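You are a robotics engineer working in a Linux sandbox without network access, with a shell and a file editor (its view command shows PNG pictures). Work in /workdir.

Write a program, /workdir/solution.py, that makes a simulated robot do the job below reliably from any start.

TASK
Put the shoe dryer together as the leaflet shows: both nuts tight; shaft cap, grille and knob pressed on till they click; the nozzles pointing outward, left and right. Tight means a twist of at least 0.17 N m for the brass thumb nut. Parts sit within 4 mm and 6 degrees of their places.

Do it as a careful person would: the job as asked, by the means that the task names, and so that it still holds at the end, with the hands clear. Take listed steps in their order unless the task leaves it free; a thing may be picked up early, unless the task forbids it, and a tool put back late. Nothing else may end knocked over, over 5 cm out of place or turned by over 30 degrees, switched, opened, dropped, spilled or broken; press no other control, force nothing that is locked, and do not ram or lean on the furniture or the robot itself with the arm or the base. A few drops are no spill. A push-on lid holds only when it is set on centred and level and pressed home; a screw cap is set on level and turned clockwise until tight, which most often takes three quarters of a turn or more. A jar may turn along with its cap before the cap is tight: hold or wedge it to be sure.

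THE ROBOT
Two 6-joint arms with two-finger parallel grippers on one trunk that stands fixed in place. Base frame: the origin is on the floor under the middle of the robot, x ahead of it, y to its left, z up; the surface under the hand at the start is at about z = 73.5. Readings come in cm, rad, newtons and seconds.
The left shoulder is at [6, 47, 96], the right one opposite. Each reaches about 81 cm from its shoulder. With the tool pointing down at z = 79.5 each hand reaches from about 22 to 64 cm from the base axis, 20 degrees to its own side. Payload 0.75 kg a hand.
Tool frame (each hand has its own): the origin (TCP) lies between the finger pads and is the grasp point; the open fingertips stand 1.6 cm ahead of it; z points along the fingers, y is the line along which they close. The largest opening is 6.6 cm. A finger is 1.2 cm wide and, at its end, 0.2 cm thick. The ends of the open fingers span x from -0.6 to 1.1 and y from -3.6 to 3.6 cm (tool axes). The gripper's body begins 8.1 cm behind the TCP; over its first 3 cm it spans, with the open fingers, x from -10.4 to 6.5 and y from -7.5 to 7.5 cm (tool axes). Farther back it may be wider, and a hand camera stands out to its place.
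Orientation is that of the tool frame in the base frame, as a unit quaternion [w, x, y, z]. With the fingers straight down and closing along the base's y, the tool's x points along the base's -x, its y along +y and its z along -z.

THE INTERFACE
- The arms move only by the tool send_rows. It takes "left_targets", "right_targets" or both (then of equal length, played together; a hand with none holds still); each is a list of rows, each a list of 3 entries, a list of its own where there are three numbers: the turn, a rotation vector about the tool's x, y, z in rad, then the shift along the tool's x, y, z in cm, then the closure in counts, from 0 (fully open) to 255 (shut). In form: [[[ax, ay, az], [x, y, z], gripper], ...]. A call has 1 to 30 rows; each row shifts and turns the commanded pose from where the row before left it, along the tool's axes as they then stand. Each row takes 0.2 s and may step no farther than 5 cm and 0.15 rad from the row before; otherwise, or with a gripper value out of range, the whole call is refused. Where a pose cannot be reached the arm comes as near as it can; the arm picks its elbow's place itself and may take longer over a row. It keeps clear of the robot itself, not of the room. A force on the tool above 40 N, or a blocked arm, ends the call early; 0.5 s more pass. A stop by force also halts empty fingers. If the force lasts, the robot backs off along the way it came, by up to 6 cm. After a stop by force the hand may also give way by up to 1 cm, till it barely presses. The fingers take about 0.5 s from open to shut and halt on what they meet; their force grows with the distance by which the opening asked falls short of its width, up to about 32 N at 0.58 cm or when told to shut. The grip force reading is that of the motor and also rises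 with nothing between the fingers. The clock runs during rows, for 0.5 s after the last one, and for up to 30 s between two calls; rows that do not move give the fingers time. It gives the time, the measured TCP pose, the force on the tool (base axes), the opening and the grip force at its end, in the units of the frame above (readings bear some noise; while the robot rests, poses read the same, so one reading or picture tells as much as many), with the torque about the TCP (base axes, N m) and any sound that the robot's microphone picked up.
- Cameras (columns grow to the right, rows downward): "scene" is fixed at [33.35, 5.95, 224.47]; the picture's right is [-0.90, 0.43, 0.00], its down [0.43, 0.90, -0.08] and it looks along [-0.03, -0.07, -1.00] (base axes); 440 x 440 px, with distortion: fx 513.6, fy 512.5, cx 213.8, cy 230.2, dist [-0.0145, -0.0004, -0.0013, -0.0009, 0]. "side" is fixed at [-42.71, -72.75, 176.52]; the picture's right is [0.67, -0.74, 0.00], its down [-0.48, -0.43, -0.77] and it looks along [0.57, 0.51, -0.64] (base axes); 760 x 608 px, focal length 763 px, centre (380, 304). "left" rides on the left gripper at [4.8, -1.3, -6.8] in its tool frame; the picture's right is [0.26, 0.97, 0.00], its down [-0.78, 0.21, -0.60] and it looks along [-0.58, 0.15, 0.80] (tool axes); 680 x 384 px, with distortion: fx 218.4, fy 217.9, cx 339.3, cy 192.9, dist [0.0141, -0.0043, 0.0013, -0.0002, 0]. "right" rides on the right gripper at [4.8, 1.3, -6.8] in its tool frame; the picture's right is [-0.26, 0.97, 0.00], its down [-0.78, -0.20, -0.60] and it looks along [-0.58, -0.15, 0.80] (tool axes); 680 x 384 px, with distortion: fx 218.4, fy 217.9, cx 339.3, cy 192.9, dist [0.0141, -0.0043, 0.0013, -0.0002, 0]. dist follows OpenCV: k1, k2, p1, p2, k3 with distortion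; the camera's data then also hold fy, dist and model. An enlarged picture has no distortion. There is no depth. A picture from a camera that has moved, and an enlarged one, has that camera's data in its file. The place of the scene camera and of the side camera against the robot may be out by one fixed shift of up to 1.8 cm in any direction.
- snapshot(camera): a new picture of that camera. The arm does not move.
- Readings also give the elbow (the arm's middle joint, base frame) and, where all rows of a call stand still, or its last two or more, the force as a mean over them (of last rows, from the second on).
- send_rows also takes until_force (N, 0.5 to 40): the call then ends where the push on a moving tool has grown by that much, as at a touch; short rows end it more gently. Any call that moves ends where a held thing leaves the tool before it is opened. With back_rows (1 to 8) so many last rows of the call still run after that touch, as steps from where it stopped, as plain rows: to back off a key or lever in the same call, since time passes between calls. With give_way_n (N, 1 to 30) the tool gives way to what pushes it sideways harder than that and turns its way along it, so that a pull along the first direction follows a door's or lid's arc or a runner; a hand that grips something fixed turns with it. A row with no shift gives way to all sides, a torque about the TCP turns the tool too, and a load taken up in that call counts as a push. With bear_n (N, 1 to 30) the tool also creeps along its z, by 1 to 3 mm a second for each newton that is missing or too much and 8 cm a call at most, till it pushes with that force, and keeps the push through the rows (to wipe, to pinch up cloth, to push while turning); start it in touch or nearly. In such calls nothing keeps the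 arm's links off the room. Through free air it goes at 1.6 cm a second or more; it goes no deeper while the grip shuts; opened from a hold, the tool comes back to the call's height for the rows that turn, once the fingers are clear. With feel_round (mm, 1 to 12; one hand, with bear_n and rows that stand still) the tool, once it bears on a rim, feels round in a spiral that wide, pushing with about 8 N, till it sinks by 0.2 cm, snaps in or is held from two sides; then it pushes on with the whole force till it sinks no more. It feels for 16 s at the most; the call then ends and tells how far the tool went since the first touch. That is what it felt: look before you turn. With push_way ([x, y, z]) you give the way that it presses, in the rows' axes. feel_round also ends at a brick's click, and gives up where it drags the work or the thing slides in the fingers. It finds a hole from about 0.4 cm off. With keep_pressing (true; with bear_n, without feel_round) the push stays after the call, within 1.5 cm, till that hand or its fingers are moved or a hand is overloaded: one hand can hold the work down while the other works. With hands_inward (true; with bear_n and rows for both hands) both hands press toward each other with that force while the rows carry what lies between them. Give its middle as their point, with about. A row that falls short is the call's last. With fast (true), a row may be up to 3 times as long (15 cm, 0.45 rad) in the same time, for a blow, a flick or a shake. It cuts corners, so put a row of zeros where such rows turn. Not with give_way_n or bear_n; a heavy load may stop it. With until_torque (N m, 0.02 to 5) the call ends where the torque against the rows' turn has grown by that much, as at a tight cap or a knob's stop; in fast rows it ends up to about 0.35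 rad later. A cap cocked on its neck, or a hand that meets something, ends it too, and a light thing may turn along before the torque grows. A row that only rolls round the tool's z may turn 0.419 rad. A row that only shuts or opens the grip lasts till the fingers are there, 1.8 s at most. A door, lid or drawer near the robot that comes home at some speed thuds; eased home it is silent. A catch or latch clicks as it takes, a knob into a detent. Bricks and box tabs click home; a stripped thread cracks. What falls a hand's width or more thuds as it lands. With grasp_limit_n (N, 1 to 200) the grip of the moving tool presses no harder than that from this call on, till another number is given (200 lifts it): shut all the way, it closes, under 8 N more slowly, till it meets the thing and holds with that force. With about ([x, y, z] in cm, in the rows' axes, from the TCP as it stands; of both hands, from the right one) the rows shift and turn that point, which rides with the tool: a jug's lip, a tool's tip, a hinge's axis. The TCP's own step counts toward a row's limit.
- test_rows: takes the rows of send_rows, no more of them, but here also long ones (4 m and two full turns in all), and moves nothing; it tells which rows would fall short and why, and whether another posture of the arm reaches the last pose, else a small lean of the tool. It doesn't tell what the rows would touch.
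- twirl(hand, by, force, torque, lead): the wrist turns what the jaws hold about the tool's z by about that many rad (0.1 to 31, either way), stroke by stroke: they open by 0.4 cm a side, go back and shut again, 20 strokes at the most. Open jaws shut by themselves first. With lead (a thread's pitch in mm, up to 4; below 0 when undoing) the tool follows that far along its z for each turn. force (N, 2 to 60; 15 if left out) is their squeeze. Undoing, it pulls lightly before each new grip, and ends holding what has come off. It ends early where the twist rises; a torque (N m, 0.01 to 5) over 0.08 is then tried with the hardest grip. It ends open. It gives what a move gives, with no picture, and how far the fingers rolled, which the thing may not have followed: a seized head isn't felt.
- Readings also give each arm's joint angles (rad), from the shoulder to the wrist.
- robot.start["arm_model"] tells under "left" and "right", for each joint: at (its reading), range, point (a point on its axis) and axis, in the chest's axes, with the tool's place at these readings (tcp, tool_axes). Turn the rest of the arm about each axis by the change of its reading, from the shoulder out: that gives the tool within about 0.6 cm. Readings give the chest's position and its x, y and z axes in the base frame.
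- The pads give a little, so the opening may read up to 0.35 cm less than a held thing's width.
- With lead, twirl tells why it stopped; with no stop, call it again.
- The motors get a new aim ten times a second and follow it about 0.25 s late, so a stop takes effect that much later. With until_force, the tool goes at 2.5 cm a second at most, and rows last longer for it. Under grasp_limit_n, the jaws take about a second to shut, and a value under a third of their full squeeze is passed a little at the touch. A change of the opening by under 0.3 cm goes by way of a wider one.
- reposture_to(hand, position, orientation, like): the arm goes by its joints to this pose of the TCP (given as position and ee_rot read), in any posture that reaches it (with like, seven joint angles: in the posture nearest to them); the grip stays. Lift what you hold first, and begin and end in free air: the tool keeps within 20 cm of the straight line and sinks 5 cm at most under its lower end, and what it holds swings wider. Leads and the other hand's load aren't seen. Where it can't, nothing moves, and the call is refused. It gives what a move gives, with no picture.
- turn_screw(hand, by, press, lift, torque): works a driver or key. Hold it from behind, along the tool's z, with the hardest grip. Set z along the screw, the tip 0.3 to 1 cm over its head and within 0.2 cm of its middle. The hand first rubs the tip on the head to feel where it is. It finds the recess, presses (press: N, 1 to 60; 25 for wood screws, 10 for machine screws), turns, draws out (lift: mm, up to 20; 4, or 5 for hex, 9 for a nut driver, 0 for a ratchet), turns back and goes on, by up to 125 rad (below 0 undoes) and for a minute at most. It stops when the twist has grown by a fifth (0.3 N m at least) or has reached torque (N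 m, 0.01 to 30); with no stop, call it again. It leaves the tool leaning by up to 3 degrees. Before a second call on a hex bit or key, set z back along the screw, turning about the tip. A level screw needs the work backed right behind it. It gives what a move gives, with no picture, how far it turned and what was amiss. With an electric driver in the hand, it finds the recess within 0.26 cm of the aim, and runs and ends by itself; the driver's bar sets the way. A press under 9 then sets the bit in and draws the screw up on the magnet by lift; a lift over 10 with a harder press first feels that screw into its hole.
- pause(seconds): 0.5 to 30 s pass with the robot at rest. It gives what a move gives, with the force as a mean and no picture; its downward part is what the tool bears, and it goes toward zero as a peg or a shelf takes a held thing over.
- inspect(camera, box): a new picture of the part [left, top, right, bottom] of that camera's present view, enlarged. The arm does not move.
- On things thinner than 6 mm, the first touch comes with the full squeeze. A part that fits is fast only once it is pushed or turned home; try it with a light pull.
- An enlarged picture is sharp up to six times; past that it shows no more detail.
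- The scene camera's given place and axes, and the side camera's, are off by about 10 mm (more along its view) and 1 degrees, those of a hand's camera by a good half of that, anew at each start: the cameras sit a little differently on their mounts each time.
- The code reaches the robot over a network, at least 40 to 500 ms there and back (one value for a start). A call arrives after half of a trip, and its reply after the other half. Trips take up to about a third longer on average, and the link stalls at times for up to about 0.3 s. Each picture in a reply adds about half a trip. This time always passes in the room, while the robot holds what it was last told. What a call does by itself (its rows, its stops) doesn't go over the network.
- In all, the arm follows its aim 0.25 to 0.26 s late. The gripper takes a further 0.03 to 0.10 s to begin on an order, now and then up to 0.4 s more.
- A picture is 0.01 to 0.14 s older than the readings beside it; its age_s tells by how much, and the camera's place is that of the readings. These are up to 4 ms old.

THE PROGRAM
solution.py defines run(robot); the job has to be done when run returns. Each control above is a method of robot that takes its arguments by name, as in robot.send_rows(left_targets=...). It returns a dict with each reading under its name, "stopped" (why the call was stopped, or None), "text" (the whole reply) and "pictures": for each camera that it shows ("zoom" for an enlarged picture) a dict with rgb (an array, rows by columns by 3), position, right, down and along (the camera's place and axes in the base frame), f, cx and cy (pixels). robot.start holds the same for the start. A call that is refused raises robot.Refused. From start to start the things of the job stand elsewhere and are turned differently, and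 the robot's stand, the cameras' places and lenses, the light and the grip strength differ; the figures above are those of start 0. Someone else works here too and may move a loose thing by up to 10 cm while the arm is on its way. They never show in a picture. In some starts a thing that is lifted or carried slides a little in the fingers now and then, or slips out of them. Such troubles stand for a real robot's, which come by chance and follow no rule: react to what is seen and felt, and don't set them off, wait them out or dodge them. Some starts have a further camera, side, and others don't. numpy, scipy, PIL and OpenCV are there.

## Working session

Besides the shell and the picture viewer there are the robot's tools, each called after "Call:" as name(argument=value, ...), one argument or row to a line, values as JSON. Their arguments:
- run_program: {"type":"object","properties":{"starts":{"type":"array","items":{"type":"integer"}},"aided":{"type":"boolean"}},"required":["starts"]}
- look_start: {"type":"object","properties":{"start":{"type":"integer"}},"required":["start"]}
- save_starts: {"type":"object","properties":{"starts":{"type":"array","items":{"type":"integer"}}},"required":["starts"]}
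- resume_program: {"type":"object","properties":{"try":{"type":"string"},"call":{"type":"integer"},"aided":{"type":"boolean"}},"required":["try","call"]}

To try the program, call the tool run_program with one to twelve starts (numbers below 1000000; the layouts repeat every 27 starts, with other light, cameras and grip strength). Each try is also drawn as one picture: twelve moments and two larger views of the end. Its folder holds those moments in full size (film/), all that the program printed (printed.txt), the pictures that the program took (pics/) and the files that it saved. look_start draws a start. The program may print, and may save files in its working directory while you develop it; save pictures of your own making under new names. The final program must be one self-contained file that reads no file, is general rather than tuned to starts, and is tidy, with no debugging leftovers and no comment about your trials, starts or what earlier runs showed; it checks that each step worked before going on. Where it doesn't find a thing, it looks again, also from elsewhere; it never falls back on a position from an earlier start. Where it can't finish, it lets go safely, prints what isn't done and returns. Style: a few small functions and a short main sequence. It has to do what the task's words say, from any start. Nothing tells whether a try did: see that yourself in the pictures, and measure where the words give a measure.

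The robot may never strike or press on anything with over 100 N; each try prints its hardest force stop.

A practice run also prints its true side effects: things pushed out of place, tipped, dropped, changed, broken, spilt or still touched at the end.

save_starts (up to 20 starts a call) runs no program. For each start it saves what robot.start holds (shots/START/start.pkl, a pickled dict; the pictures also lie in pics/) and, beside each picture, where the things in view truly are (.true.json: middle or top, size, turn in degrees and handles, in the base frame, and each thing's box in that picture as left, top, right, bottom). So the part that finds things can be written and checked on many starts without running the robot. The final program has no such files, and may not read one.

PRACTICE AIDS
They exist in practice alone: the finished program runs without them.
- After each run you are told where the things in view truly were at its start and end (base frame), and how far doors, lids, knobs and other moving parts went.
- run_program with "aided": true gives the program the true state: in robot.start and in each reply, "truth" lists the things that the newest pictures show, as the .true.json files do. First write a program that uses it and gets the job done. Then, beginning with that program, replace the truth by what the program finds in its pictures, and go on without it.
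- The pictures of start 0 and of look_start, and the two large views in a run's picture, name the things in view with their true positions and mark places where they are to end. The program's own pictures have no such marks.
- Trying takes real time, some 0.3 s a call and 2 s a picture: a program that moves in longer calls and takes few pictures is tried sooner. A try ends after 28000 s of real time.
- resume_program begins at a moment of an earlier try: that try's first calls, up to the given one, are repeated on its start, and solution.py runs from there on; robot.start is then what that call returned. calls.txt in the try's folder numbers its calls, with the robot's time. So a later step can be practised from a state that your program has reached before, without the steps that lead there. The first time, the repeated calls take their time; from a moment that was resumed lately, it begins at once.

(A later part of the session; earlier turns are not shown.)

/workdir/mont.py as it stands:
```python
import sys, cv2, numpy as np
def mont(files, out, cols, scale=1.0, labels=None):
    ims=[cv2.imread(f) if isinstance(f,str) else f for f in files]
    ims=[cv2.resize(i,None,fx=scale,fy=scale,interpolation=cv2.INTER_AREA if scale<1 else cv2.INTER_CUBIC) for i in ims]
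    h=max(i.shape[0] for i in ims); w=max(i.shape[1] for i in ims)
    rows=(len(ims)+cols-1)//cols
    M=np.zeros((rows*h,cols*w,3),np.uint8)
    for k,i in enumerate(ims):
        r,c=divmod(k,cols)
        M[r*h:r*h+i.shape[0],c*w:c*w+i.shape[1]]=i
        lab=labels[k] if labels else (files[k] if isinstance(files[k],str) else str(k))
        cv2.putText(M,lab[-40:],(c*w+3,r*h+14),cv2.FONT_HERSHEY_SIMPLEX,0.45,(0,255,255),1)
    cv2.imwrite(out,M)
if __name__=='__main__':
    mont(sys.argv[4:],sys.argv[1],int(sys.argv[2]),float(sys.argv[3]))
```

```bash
    """The slot's pose, in the one of its equal turns that is nearest to another pose."""
    goals = [cell.bench.housing.T @ slot.place @ flat(0, 0, 0, a) for a in (0, math.pi * (slot.kind == "filter"))]
    return unspun(slot.kind, min(goals, key=lambda T: norm(T - like)), like)


def sight_seat(cell, arm, slot):
    """The slot's pose and the load's, measured in one enlarged view."""
    goal = goal_for(cell, slot, arm.load.T)
    rim = shifted(goal, UP * (slot.rim - slot.place[2, 3]))[:3, 3]
    view = arm.look((rim + arm.load.middle()) / 2, arm.load.shape.radius + 1.5 + norm(rim - arm.load.middle()) / 2)
    check_hold(arm, view, 0.3)
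    if slot.kind == "nozzle":
        base = min((t for t in cell.bench.things if t.slot and "tube" in t.kind), key=lambda t: norm(t.T[:2, 3] - goal[:2, 3]))
        shape, view, unsure, reach = base.shape, cell.screened(view, base), doubt((0.4, 0.4, 0.15), 0.7), 0.8
    else:
        base, (shape, view), unsure, reach = cell.bench.housing, cell.landmark(view), doubt((0.15, 0.15, 0.05), 0.2), 0.3
    fit = locate(shape, [view], base.T, unsure, reach)
    seen = unspun(base.kind, fit.T, base.T) @ inv(base.T) @ goal if fit.score > 0.3 else goal
    print("  seat", round(fit.score, 2), fit.count, offset(seen, goal)[:3], "load off", offset(arm.load.T, seen) * np.r_[1, 1, 1, [1 / DEG] * 3])  #dbg
    show(view, (shape, fit.T))  #dbg
    return seen


def creep(arm, goal, lift):
    """Lower the load in small steps, steering it over its seat and feeling round; tell whether it went in."""
    calm, touches, arm.snapped = arm.force[2], 0, False
    for k in range(45):
        miss, push = offset(goal, arm.load.T), arm.force[2] - calm
        height = -miss[2] - lift
        print("     ", k, -miss[:2], round(height, 2), arm.force, miss[3:] / DEG)  #dbg
        if arm.snapped or height < -0.35 or touches > (16 if lift > 0.5 else 5):
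            break
        touches += touches > 0 or push > 3 and height < 0.4
        aside = min(0.06 + 0.01 * touches, 0.2) * (touches > 2) * np.array([math.cos(0.7 * touches), math.sin(0.7 * touches)])
        sink = -max(0.14, 0.3 * height) if push < 3.5 else 0.05 * (push > 8)
        arm.nudge(np.r_[0.7 * (miss[:2] + aside), sink, 0.3 * miss[3:]], arm.load.T[:3, 3])
    return arm.snapped or height < (-0.2 if lift > 0.5 else 0.2)


def press(arm, goal, lift):
    """Push the load down till it clicks or sits; tell whether it is in."""
    thing = arm.load
    if not arm.snapped and lift > 0.5:
        arm.ease(shifted(goal, -0.3 * UP) @ inv(arm.held), 6)
    for force in range(6, 36 if thing.kind in SNAPPING else 12, 2):
        if arm.snapped or thing.kind not in SNAPPING and thing.T[2, 3] < goal[2, 3] + 0.25 + 0.6 * (thing.kind == "nut"):
            break
        arm.bear(force * UP, arm.held[:3, 3])
        print("   press", force, offset(arm.load.T, goal)[:3], arm.force, arm.lag / DEG)  #dbg
    if thing.kind in SNAPPING:
        thing.fast = arm.snapped
        return thing.fast
    check_hold(arm)
    print("   in", offset(arm.load.T, goal)[:3])  #dbg
    return thing.T[2, 3] < goal[2, 3] + lift - 0.45


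def let_go(cell, arm):
    """Open as wide as there is room, and draw back."""
    thing, arm.load = arm.load, None
    terrain = cell.bench.terrain(thing)
    arm.relax()
    roomy = [slack for slack in (1.5, 2.0, 2.6) if terrain.clearance(
        carry(shifted(arm.tool(), 0.4 * UP), hand_points(opening(thing.kind, slack)))) >= 0.4]
    arm.grip(opening(thing.kind, max(roomy, default=1.0)))
    arm.glide(hover_over(thing, arm.tool()), 1.0)


def put_down(cell, arm, goal):
    thing, tool = arm.load, tool_for(cell, arm, goal)
    goal = tool @ arm.held
    cell.travel(arm, shifted(tool, 3 * UP))
    check_hold(arm)
    arm.glide(shifted(goal, UP) @ inv(arm.held), 1.0, until_force=10)
    if arm.ease(shifted(goal, -0.8 * UP) @ inv(arm.held), 4) > 1.8:
        raise Trouble(f"something keeps the {thing.kind} off the table")
    let_go(cell, arm)
    if not track(cell, arm, thing, 1.5):
        raise Trouble(f"the {thing.kind} did not stay where it was put", thing)


def insert(cell, arm, slot):
    """Bring the load to its slot and put it in."""
    lift = slot.rim - slot.place[2, 3]
    cell.travel(arm, shifted(tool_for(cell, arm, cell.bench.housing.T @ slot.place), UP * (lift + 3)))
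    for _ in range(3):
        cell.sight_housing(arm)
        arm.glide(shifted(sight_seat(cell, arm, slot), UP * (lift + 0.8)) @ inv(arm.held), 0.7)
        goal = sight_seat(cell, arm, slot)
        cell.calibration.doubt_housing(0.1, 0.2 * DEG)
        if creep(arm, goal, lift) and press(arm, goal, lift):
            return
        arm.glide(shifted(arm.tool(), UP * (goal[2, 3] + lift + 3 - arm.load.T[2, 3])), 0.7)
    raise Trouble(f"the {slot.kind} does not go in")


def confirm(cell, arm, thing, slot):
    """Look at a thing that should be in its slot, and note it as fitted if it is; tell whether it was seen."""
    before = thing.T
    cell.sight_housing(arm)
    goal = goal_for(cell, slot, before)
    if not thing.fast and not track(cell, arm, thing, 1.0, 4, [goal]):
        return False
    miss = offset(thing.T, goal_for(cell, slot, thing.T), thing.shape.middle)
    print("  FINAL", thing.kind, thing.fast, miss * np.r_[1, 1, 1, [1 / DEG] * 3])  #dbg
    sits = norm(miss[:2]) < 0.8 and miss[2] < (1.05 if slot.kind == "nut" else 0.5) and abs(miss[3:]).max() < 4.5 * DEG
    if thing.fast or sits and slot.kind not in SNAPPING:
        thing.slot, thing.T = slot, goal_for(cell, slot, thing.T)
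    return True


def mount(cell, arm, slot):
    """Fit the load into its slot, let go and see that it sits."""
    thing = arm.load
    insert(cell, arm, slot)
    let_go(cell, arm)
    if not confirm(cell, arm, thing, slot):
        raise Trouble(f"the {thing.kind} is not to be seen in its place", thing)
    if not thing.slot:
        raise Trouble(f"the {thing.kind} does not sit right")


def run_down(cell, arm, nut, grip, angle):
    """Spin a nut down its stud in long strokes with a light grip, till it resists."""
    first = arm.q[5]
    for _ in range(math.ceil(44 / angle)):
        arm.grip(2.1)
        arm.nudge(np.array([0, 0, -0.1, 0, 0, 0]), nut.middle())
        stopped = arm.spin(angle, until_torque=0.1)
        print("   stroke", arm.q[5], arm.force, arm.reply[arm.side + "_moment"], arm.width, str(stopped)[:60])  #dbg
        arm.grip(3.8)
        arm.spin(first - arm.q[5])
        if not track(cell, arm, nut, 0.5):
            raise Trouble("the nut is not on its stud", nut)
        print("   nut", offset(nut.T, goal_for(cell, nut.slot, nut.T))[:3], "tool", offset(arm.tool(), shifted(grip, nut.T[:3, 3]))[:3])  #dbg
        if norm((arm.tool() - grip)[:3, 3] - nut.T[:3, 3]) > 0.2:
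            arm.ease(shifted(grip, nut.T[:3, 3]), 8)
        if stopped:
            return


def tighten(cell, nut):
    """Run a nut down and twist it tight."""
    nut.T = shifted(goal_for(cell, nut.slot, nut.T), 0.5 * UP)
    cost, side, tool, angle = cell.bench.strokes(nut.T, cell.bench.terrain(nut))
    if cost == np.inf:
        raise Trouble("no hand gets over the nut")
    arm, grip = cell.use(side), shifted(tool, -nut.T[:3, 3])
    print("TIGHTEN", side, round(cost, 1), angle, tool[:3, 2])  #dbg
    reach_for(cell, arm, nut, tool)
    run_down(cell, arm, nut, grip, angle)
    arm.spin(angle / 3)
    for _ in range(6):
        arm.note(cell.robot.twirl(hand=side, by=3, lead=1.0, torque=0.25))
        print("   twirl", arm.reply["stopped"], arm.reply.get("fingers rolled"), arm.q[5], arm.width, (arm.tool()[:3, 3] - nut.T[:3, 3]))  #dbg
        if arm.reply["stopped"]:
            break
    tight, arm.lag = "twist" in (arm.reply["stopped"] or ""), np.zeros(6)
    arm.grip(4.4)
    arm.glide(hover_over(nut, arm.tool()), 1.0)
    cell.calibration.doubt_housing(0.3, 1 * DEG)
    cell.sight_housing(arm)
    seat = goal_for(cell, nut.slot, nut.T)
    if not track(cell, arm, nut, 1.0, 0.7, [seat]):
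        raise Trouble("the nut is not on its stud", nut)
    print("  TIGHT", tight, offset(nut.T, seat)[:3])  #dbg
    nut.fast, nut.T = tight and nut.T[2, 3] < seat[2, 3] + 0.35, seat
    if not nut.fast:
        raise Trouble("the nut is not tight yet")


def tug(cell, site):
    """Slide the housing to the site by one of its walls."""
    housing, move = cell.bench.housing, cell.bench.tugs(site, cell.bench.terrain())
    if move.cost == np.inf:
        raise Trouble("no hand gets at the housing's wall")
    arm, grip = cell.use(move.side), inv(housing.T) @ move.pick
    arm.closure = closure_for(2.2)
    cell.travel(arm, backed(move.pick, 5))
    cell.sight_housing(arm)
    arm.glide(backed(housing.T @ grip, 3))
    if arm.ease(housing.T @ grip, 8) < 0.7:
        arm.grip(0)
        grip = inv(housing.T) @ arm.tool()
        arm.glide(site @ grip, 1.0)
        print("  tugged", offset(arm.tool(), site @ grip) * np.r_[1, 1, 1, [1 / DEG] * 3], arm.force, arm.reply["stopped"])  #dbg
        arm.relax()
        cell.calibration.doubt_housing(1.5, 6 * DEG, arm.tool() @ inv(grip))
        cell.shift_housing(cell.calibration.housing())
        arm.grip(2.2)
    arm.glide(backed(arm.tool(), 5))
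    cell.study_housing(move.side, 1, 5)
E
cat > src/k_job.py <<'E'


# ---------------------------------------------------------------- the job

def carry_out(cell, move, slot=None):
    if move.cost == np.inf:
        raise Trouble("there is no way to get at the part")
    print("MOVE", move.thing.kind, move.side, move.final, round(move.cost, 1), move.pick[:3, 3], move.pick[:3, 2], move.goal[:3, 3])  #dbg
    if move.final and slot.kind == "lid":
        arm = cell.use(move.side)
        cell.travel(arm, shifted(move.goal @ inv(move.thing.T) @ move.pick, 5 * UP))
        cell.sight_housing(arm)
    arm = pick(cell, move)
    if move.final:
        mount(cell, arm, slot)
    else:
        put_down(cell, arm, move.goal)


def free_hands(cell):
    """Set down whatever is held."""
    for arm in cell.arms.values():
        if arm.load:
            put_down(cell, arm, cell.bench.parking(arm.load, arm.chain, arm.held))
        elif arm.width < 1.5:
            arm.grip(1.8)


def look_for_lost(cell, thing, slot):
    """Look from close by for a thing that was lost over the housing: in its slot, then beside it."""
    bench, place = cell.bench, thing.middle()
    level = FEET + (DECK if bench.fitted(SLOTS["lid"][0]) else RIM if thing.kind == "lid" else 0.55)
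    thing.slot = None
    if slot and slot.kind == thing.kind:
        thing.T = goal_for(cell, slot, thing.T)
        arm = cell.peer(thing.middle(), np.array([6, 9, 13]) + thing.shape.radius)
        if confirm(cell, arm, thing, slot):
            return bench.things.append(thing)
    place[2] = TABLE + level
    cell.scan(cell.peer(place, (14, 18, 24)), thing.kind, (bench.housing.middle(), 15), level)


def recover(cell, lost, slot):
    """After trouble: empty the hands, and find out where everything is."""
    free_hands(cell)
    while lost:
        thing = lost.pop()
        if thing in cell.bench.things:
            cell.bench.things.remove(thing)
        if box_gaps(cell.bench.housing.T, thing.middle()[None, :2])[0] < 2 and thing.T[2, 3] > TABLE + 0.3:
            look_for_lost(cell, thing, slot)
    cell.take_stock()


def persist(cell, step, done, slot=None):
    """Repeat a step till it is done."""
    troubles, lost, shaken = 0, [], False
    for _ in range(20):
        try:
            if shaken:
                recover(cell, lost, slot)
            if done():
                return
            shaken = False
            step()
        except Trouble as trouble:
            print("Trouble:", trouble)
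            troubles, shaken = troubles + 1, True
            lost += [trouble.lost] if trouble.lost else []
            cell.bench.failed += [cell.arms[cell.busy].tool()] if cell.busy else []
            if troubles > 6:
                raise
    raise Trouble("the parts keep being in each other's way")


def bring_in_reach(cell):
    """Clear a way and slide the housing to where the arms can do every step."""
    bench = cell.bench
    for kind in ("lid", "filter"):
        if not bench.all(kind):
            cell.search(kind)
    site = bench.best_site()
    bench.reserved = bench.swept(site)
    print("SITE", bench.housing.T[:3, 3], site[:3, 3])  #dbg

    def step():
        way = [thing for thing in bench.loose() if bench.in_path(site, carry(thing.T, thing.shape.corners))]
        carry_out(cell, cheapest(bench.aside(thing, []) for thing in way)) if way else tug(cell, site)

    persist(cell, step, lambda: norm((bench.housing.T - site)[:2, 3]) < 1.5)
    bench.reserved = []


def is_done(bench, slot):
    thing = bench.fitted(slot)
    return thing is not None and (thing.fast or slot.kind != "nut")


def fill(cell, slot):
    def step():
        if cell.bench.fitted(slot):
            return tighten(cell, cell.bench.fitted(slot))
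        if not cell.bench.loose(slot.kind):
            cell.search(slot.kind)
        carry_out(cell, cell.bench.next_move(slot), slot)

    persist(cell, step, lambda: is_done(cell.bench, slot), slot)
    print("== done", slot.kind, "call", cell.robot.n, "cpu", round(time.process_time()), "wall", round(time.time() - T0))  #dbg


def in_order(cell, slots):
    """Those far from the right shoulder first, and of these the low ones."""
    shoulder = cell.arms["right"].chain.shoulder
    return sorted(slots, key=lambda s: (-norm((cell.bench.housing.T @ s.place)[:2, 3] - shoulder[:2]) // 8, s.rim))


def review(cell):
    """See from above that no nozzle has been brushed since it was put on; look closer at any that seems so."""
    bench, view = cell.bench, cell.overview()
    housing = cell.fit_housing(view, (2,)).T
    for slot in SLOTS["nozzle"]:
        nozzle, T = bench.fitted(slot), housing @ slot.place
        view.blockers = [hull for thing in bench.things if thing is not nozzle for hull in thing.hulls()]
        fit = locate(nozzle.shape, [view], T, doubt((1, 1, 0.1), (1, 1, 15)), 1.0)
        print("  REVIEW", round(fit.score, 2), offset(fit.T, T) * np.r_[1, 1, 1, [1 / DEG] * 3])  #dbg
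        if fit.score < 0.25 or abs(offset(fit.T, T)[5]) > 4 * DEG:
            bench.things.remove(nozzle)
            look_for_lost(cell, nozzle, slot)
            fill(cell, slot)


def stand_down(cell):
    """Leave the hands empty and clear, as far as that can be done."""
    for step in (free_hands, free_hands, lambda cell: cell.use(None)):
        try:
            step(cell)
        except (Trouble, cell.robot.Refused) as trouble:
            print("Trouble:", trouble)


def run(robot):
    cell = Cell(robot)
    try:
        cell.calibrate()
        cell.take_stock()
        save(cell, "survey")  #dbg
        bring_in_reach(cell)
        for slots in SLOTS.values():
            for slot in in_order(cell, slots):
                fill(cell, slot)
        review(cell)
    except (Trouble, robot.Refused) as trouble:
        print("Stopped:", trouble)
    stand_down(cell)
    undone = [slot.kind for slots in SLOTS.values() for slot in slots if not is_done(cell.bench, slot)]
    print("Not done: " + ", ".join(undone) if undone else "The shoe dryer is put together.")
E
cat > exp/full.py <<'E'
import time
T0=time.time(); _run=run
@logged
def run(robot): _run(Counted(robot))
E
sed -i 's/^def lean/def lean/' t20.py; python build.py exp/common.py exp/full.py; (python t18.py 0 1 2 3 4 5 6 7 8 9 10 11 12 13 > t18a.log 2>&1 &  python t18.py 14 15 16 17 18 19 20 21 22 23 24 25 26 > t18b.log 2>&1; wait); cat t18a.log t18b.log
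```

```text
2203 lines
0 22 ['nut 0.8', 'nut 0.76', 'knob 0.63', 'rack 0.19'] []
1 22 ['nut 0.76', 'nut 0.74', 'knob 0.58', 'rack 0.47'] []
2 22 ['nut 0.82', 'nut 0.79', 'knob 0.81', 'rack 0.64'] []
3 22 ['nut 0.79', 'nut 0.78', 'knob 0.66', 'rack 0.46'] []
4 22 ['nut 0.84', 'nut 0.75', 'knob 0.7', 'rack 0.61'] []
5 22 ['nut 0.83', 'nut 0.7', 'knob 0.69', 'rack 0.28'] []
6 22 ['nut 0.75', 'nut 0.7', 'knob 0.55', 'rack 0.45'] []
7 22 ['nut 0.87', 'nut 0.73', 'knob 0.65', 'rack 0.56'] []
8 22 ['nut 0.75', 'nut 0.66', 'knob 0.64', 'rack 0.31'] []
9 22 ['nut 0.76', 'nut 0.72', 'knob 0.57', 'rack 0.45'] []
10 22 ['nut 0.76', 'nut 0.73', 'knob 0.64', 'rack 0.42'] []
11 22 ['nut 0.8', 'nut 0.78', 'knob 0.75', 'rack 0.56'] []
12 20 ['nut 0.69', 'knob 0.57'] ['nut', 'rack']
13 22 ['nut 0.82', 'nut 0.82', 'knob 0.73', 'rack 0.56'] []
14 22 ['nut 0.78', 'nut 0.72', 'knob 0.46', 'rack 0.43'] []
15 22 ['nut 0.74', 'nut 0.64', 'knob 0.67', 'rack 0.35'] []
16 22 ['nut 0.75', 'nut 0.72', 'knob 0.54', 'rack 0.44'] []
17 22 ['nut 0.74', 'nut 0.74', 'knob 0.48', 'rack 0.37'] []
18 22 ['nut 0.83', 'nut 0.78', 'knob 0.68', 'rack 0.36'] []
19 22 ['nut 0.75', 'nut 0.72', 'knob 0.77', 'rack 0.59'] []
20 22 ['nut 0.79', 'nut 0.73', 'knob 0.69', 'rack 0.43'] []
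21 22 ['nut 0.85', 'nut 0.78', 'knob 0.64', 'rack 0.44'] []
22 22 ['nut 0.72', 'nut 0.62', 'knob 0.36', 'rack 0.3'] []
23 22 ['nut 0.7', 'nut 0.64', 'knob 0.75', 'rack 0.36'] []
24 22 ['nut 0.81', 'nut 0.75', 'knob 0.61', 'rack 0.29'] []
25 22 ['nut 0.77', 'nut 0.76', 'knob 0.7', 'rack 0.46'] []
26 22 ['nut 0.74', 'nut 0.67', 'knob 0.69', 'rack 0.6'] []
```

```bash
cd /workdir; ls; wc -l src/*.py solution.py
```

```text
build.py
cal_models.py
calib.py
dev.py
ed.py
ex.py
exp
grid.py
hfits.pkl
kcal.pkl
kin.py
lg
mo.py
mont.py
mounts.pkl
par_h.pkl
par_p.pkl
pics
pl.py
rect.py
runs
shots
solution.py
src
src_020
start0
t1.py
t10.py
t11.py
t12.py
t13.py
t14.py
t15.py
t16.py
t16a.log
t16b.log
t17.py
t18.py
t18a.log
t18b.log
t19.py
t2.log
t2.py
t20.py
t21.py
t3.py
t4.py
t5.py
t6.py
t7.py
t8.py
t9.py
truth.py
v
   242 src/a_geom.py
   136 src/b_models.py
   187 src/c_track.py
   154 src/d_chain.py
   186 src/e_arm.py
   198 src/f_find.py
   143 src/g_plan.py
   249 src/h_bench.py
   218 src/i_cell.py
   283 src/j_hands.py
   156 src/k_job.py
  2203 solution.py
  4355 total
```

```bash
cd /workdir; cat t20.py; cat dev.py; cat exp/common.py exp/full.py; cat lg
```

```text
from dev import *
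def lean(T): return math.acos(-T[2,2])/DEG
def sim(s):
    B=bench_of(s); t0=time.process_time(); H=B.housing.T; site=B.best_site(); txt=f'{s}: H({H[0,3]:.0f},{H[1,3]:.0f})->({site[0,3]:.0f},{site[1,3]:.0f}) h={B.handiness(site):.0f} [{time.process_time()-t0:.0f}s]'; n=0
    if site is not H:
        B.reserved=B.swept(site)
        for k in range(10):
            way=[t for t in B.loose() if B.in_path(site,carry(t.T,t.shape.corners))]
            if not way: break
            m=cheapest(B.aside(t,[]) for t in way)
            if m.thing is None or m.cost==np.inf: txt+=' CANNOT CLEAR '+str([t.kind for t in way]); break
            m.thing.T=m.goal; txt+=f' ~{m.thing.kind}'; n+=1
        m=B.tugs(site,B.terrain()); txt+=f' tug {m.side[0]}{m.cost:.0f} |'; B.housing.T=site; B.reserved=[]
    for name,slots in SLOTS.items():
        for slot in sorted(slots,key=lambda sl:-norm((B.housing.T@sl.place)[:2,3]-(6,-47))//8*100+sl.place[2,3]):
            if not B.loose(slot.kind): txt+=' none:'+slot.kind; continue
            for k in range(6):
                m=B.next_move(slot)
                if m.cost==np.inf: txt+=f' FAIL:{slot.kind}'; t=B.loose(slot.kind)[0]; t.slot=slot; t.T=B.housing.T@slot.place; break
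                m.thing.T=m.goal
                if m.final: m.thing.slot=slot; txt+=f' {m.side[0]}{lean(m.pick):.0f}'+(f'(c{m.cost:.0f})' if m.cost>12 else ''); break
                txt+=f' ~{m.thing.kind}'; n+=1
            else: txt+=' LOOP:'+slot.kind
    print(txt,f'extra={n} {time.process_time()-t0:.0f}s',flush=True)
for s in sys.argv[1:]: sim(int(s))
import sys,pickle,glob,time,os
sys.path.insert(0,'/workdir')
from mont import mont
PAR={}
def P(n,v): return PAR.setdefault(n,v)
for f in sorted(glob.glob('/workdir/src/[a-y]_*.py')): exec(compile(open(f).read(),f,'exec'))
np.set_printoptions(precision=2,suppress=True,linewidth=200)
def quat(q): return Rotation.from_quat([q[1],q[2],q[3],q[0]]).as_matrix()
def campose(p):
    u,_,v=np.linalg.svd(np.c_[p['right'],p['down'],p['along']]); return pose(p['position'],u@v)
def load(f): return pickle.load(open(f,'rb'))
def overlay(view,shape,T,col=(0,255,0),im=None,gamma=0.7):
    if im is None: im=(255*(view.rgb[:,:,::-1]/255.)**gamma).astype('u1').copy()
    rows=view.visible(shape,T,3000)
    if len(rows):
        _,at,n=view.project(rows,T); d,s=view.nearest_edges(at,n,rows[:,6],3)
        for a,dd,ss in zip(at,d,s): cv2.circle(im,tuple(np.round(a*4).astype(int)),3,col if abs(dd)<1.5 and ss>.25 else (0,0,255),-1,cv2.LINE_AA,2)
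    return im
def merge(tiles,k=3):
    f=tiles[0]['f']; n=440*k
    cx=max(t['cx'] for t in tiles); cy=max(t['cy'] for t in tiles); rgb=np.zeros((n,n,3),'u1')
    for t in tiles:
        s=f/t['f']; M=np.array([[s,0,cx-s*t['cx']],[0,s,cy-s*t['cy']]])
        cv2.warpAffine(t['rgb'],M,(n,n),rgb,cv2.INTER_LINEAR,cv2.BORDER_TRANSPARENT)
    return dict(tiles[0],rgb=rgb,f=f,cx=cx,cy=cy)
import json
def pic(f):
    p=json.load(open(f[:-4]+'.json')); p={k:(np.array(v) if isinstance(v,list) else v) for k,v in p.items()}; p['rgb']=cv2.imread(f)[:,:,::-1]; return p
def survey(s): return load(glob.glob(f'/workdir/runs/01[0-2]_start{s}/survey.pkl')[0])
NAMES={'dryer housing':'housing','dryer lid':'lid','yellow fan wheel':'fan','red shaft cap':'cap','blue filter':'filter','green charcoal pot':'pot','long air tube':'long tube','short air tube':'short tube','orange nozzle':'nozzle'}
def truths(tr):
    out={}
    for t in tr:
        if t['name'] not in NAMES: continue
        k=NAMES[t['name']]; T=flat(*t['centre'][:2],t['foot_top_z'][0],t.get('yaw',0)*DEG)
        if k=='nozzle' and t.get('tilt',0)<5: T=T@pose((-1.4,0,0))
        out[(k,)+tuple(np.round(t['centre'],0))]=(k,T,t)
    return list(out.values())
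def scene_view(s):
    d=survey(s); m=merge(d['tiles']); V=View(m,campose(m)); tr=truths(d['truth'])
    H=[T for k,T,t in tr if k=='housing'][0]
    f=locate(SHAPES['housing'],[V],H,doubt([5,5,.01],[.01,.01,3]),6)
    return d,m,View(m,H@inv(f.T)@V.camera),tr
def rectify(V,T,x,y,k=20,grid=True):
    xs,ys=np.meshgrid(np.arange(-x,x,1/k),np.arange(y,-y,-1/k))
    at=V.pixels(carry(T,np.stack([xs,ys,0*xs],-1))).astype('f4')
    im=cv2.remap(V.rgb,at[...,0],at[...,1],cv2.INTER_CUBIC)[:,:,::-1].copy()
    if grid:
        for a in range(-x,x+1):
            for b in range(-y,y+1): cv2.circle(im,(int((a+x)*k),int((y-b)*k)),2 if a%5==0 and b%5==0 else 0,(0,255,0),-1)
    return im
def bench_of(s):
    th,g,tb,am,cp=load(f'/workdir/v/things{s}.pkl'); st={'arm_model':am,'chest position':cp}
    B=Bench({a:Chain(st,a) for a in SIDES}); B.things=[Thing(*t) for t in th]; B.ground,B.table=g,tb; return B
def draw_bench(B,marks=()):
    top=B.terrain().levels[0]; im=cv2.applyColorMap((np.sqrt((top-TABLE).clip(0,30)/30)*255).astype('u1'),cv2.COLORMAP_JET); im[~B.table]//=2
    for T in marks: cv2.polylines(im,[Terrain.cells(carry(T,[(13.5,7.5,0),(-13.5,7.5,0),(-13.5,-7.5,0),(13.5,-7.5,0)]))[:,::-1].astype('i4')],True,(255,255,255))
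    return im[::-1,::-1][40:440,100:850].copy()


import pickle,sys,os
np.set_printoptions(precision=2,suppress=True,linewidth=200)
SHOWN=[0]
def show(view,*fits):
    im=(255*(view.rgb[:,:,::-1]/255.)**0.7).astype('u1').copy()
    for shape,T in fits:
        rows=view.visible(shape,T,3000)
        if len(rows):
            _,at,n=view.project(rows,T); d,s=view.nearest_edges(at,n,rows[:,6],3)
            for a,dd,ss in zip(at,d,s): cv2.circle(im,tuple(np.round(a*4).astype(int)),3,(0,255,0) if abs(dd)<1.5 and ss>.25 else (0,0,255),-1,cv2.LINE_AA,2)
    os.makedirs('o',exist_ok=True); cv2.imwrite('o/%03d.jpg'%SHOWN[0],im); print('     [o%03d]'%SHOWN[0]); SHOWN[0]+=1
class Counted:
    def __init__(s,robot,n=0): s.r,s.n,s.start,s.Refused=robot,n,robot.start,robot.Refused
    def __getattr__(s,k):
        f=getattr(s.r,k)
        def g(**kw):
            s.n+=1; r=f(**kw); s.last=r
            for l in r['text'].splitlines():
                if any(w in l.lower() for w in('sound','click','heard','thud','short','crack')): print('    TEXT',s.n,l[:300])
            return r
        return g
def save(cell,tag):
    b=cell.bench; slots=[s for v in SLOTS.values() for s in v]
    st=dict(n=cell.robot.n,start=cell.robot.start,cal=(cell.calibration.state,cell.calibration.cover),busy=cell.busy,ground=b.ground,table=b.table,
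      things=[(t.kind,t.T,[i for i,s in enumerate(slots) if s is t.slot]) for t in b.things],
      stiction={s:a.stiction for s,a in cell.arms.items()},arms={s:(a.lag,a.closure,b.things.index(a.load) if a.load else None,a.held,a.reply) for s,a in cell.arms.items()})
    import gzip; pickle.dump(st,gzip.open(f'st_{tag}.pkl','wb',1)); print('== saved',tag,'call',cell.robot.n,flush=True)
def restore(robot,f):
    import gzip; st=pickle.load(gzip.open(f)); robot=Counted(robot,st['n']); robot.start=st['start']; cell=Cell(robot); b=cell.bench; slots=[s for v in SLOTS.values() for s in v]
    cell.calibration.state,cell.calibration.cover=st['cal']; cell.busy,b.ground,b.table=st['busy'],st['ground'],st['table']
    for k,T,i in st['things']: b.things.append(Thing(k,T)); b.things[-1].slot=slots[i[0]] if i else None
    for s,(lag,cl,ld,held,reply) in st['arms'].items():
        a=cell.arms[s]; a.lag,a.closure,a.load,a.held=lag,cl,None if ld is None else b.things[ld],held; a.note(reply)
        if 'stiction' in st: a.stiction=st['stiction'][s]
    return cell
def logged(f):
    def run(robot):
        sys.stdout=open('log.txt','w',buffering=1)
        try: f(robot)
        except Exception:
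            import traceback; traceback.print_exc(file=sys.stdout)
        finally: sys.stdout.close(); sys.stdout=sys.__stdout__
    return run
def brief(r): return ' | '.join(l for l in r['text'].splitlines() if not any(l.startswith(w) for w in('left_pos','right_pos','left_ee','right_ee','chest','left_joint','right_joint','left_elbow','right_elbow','left_mean','right_mean','left_grasp','right_grasp')))
START=int(os.getcwd().split('start')[-1]) if 'start' in os.getcwd() else -1
import time
T0=time.time(); _run=run
@logged
def run(robot): _run(Counted(robot))
#!/bin/bash
# lg [run-number] [extra exclude pattern]: short log
d=$(ls -d runs/${1:-}* | tail -1); echo $d
grep -v "\[o[0-9]\|hold\|travel\|found\|fingers 0\|^      [0-9] .*\] 0\.[2-9]${2:+\\|$2}" $d/log.txt | cut -c1-150
```

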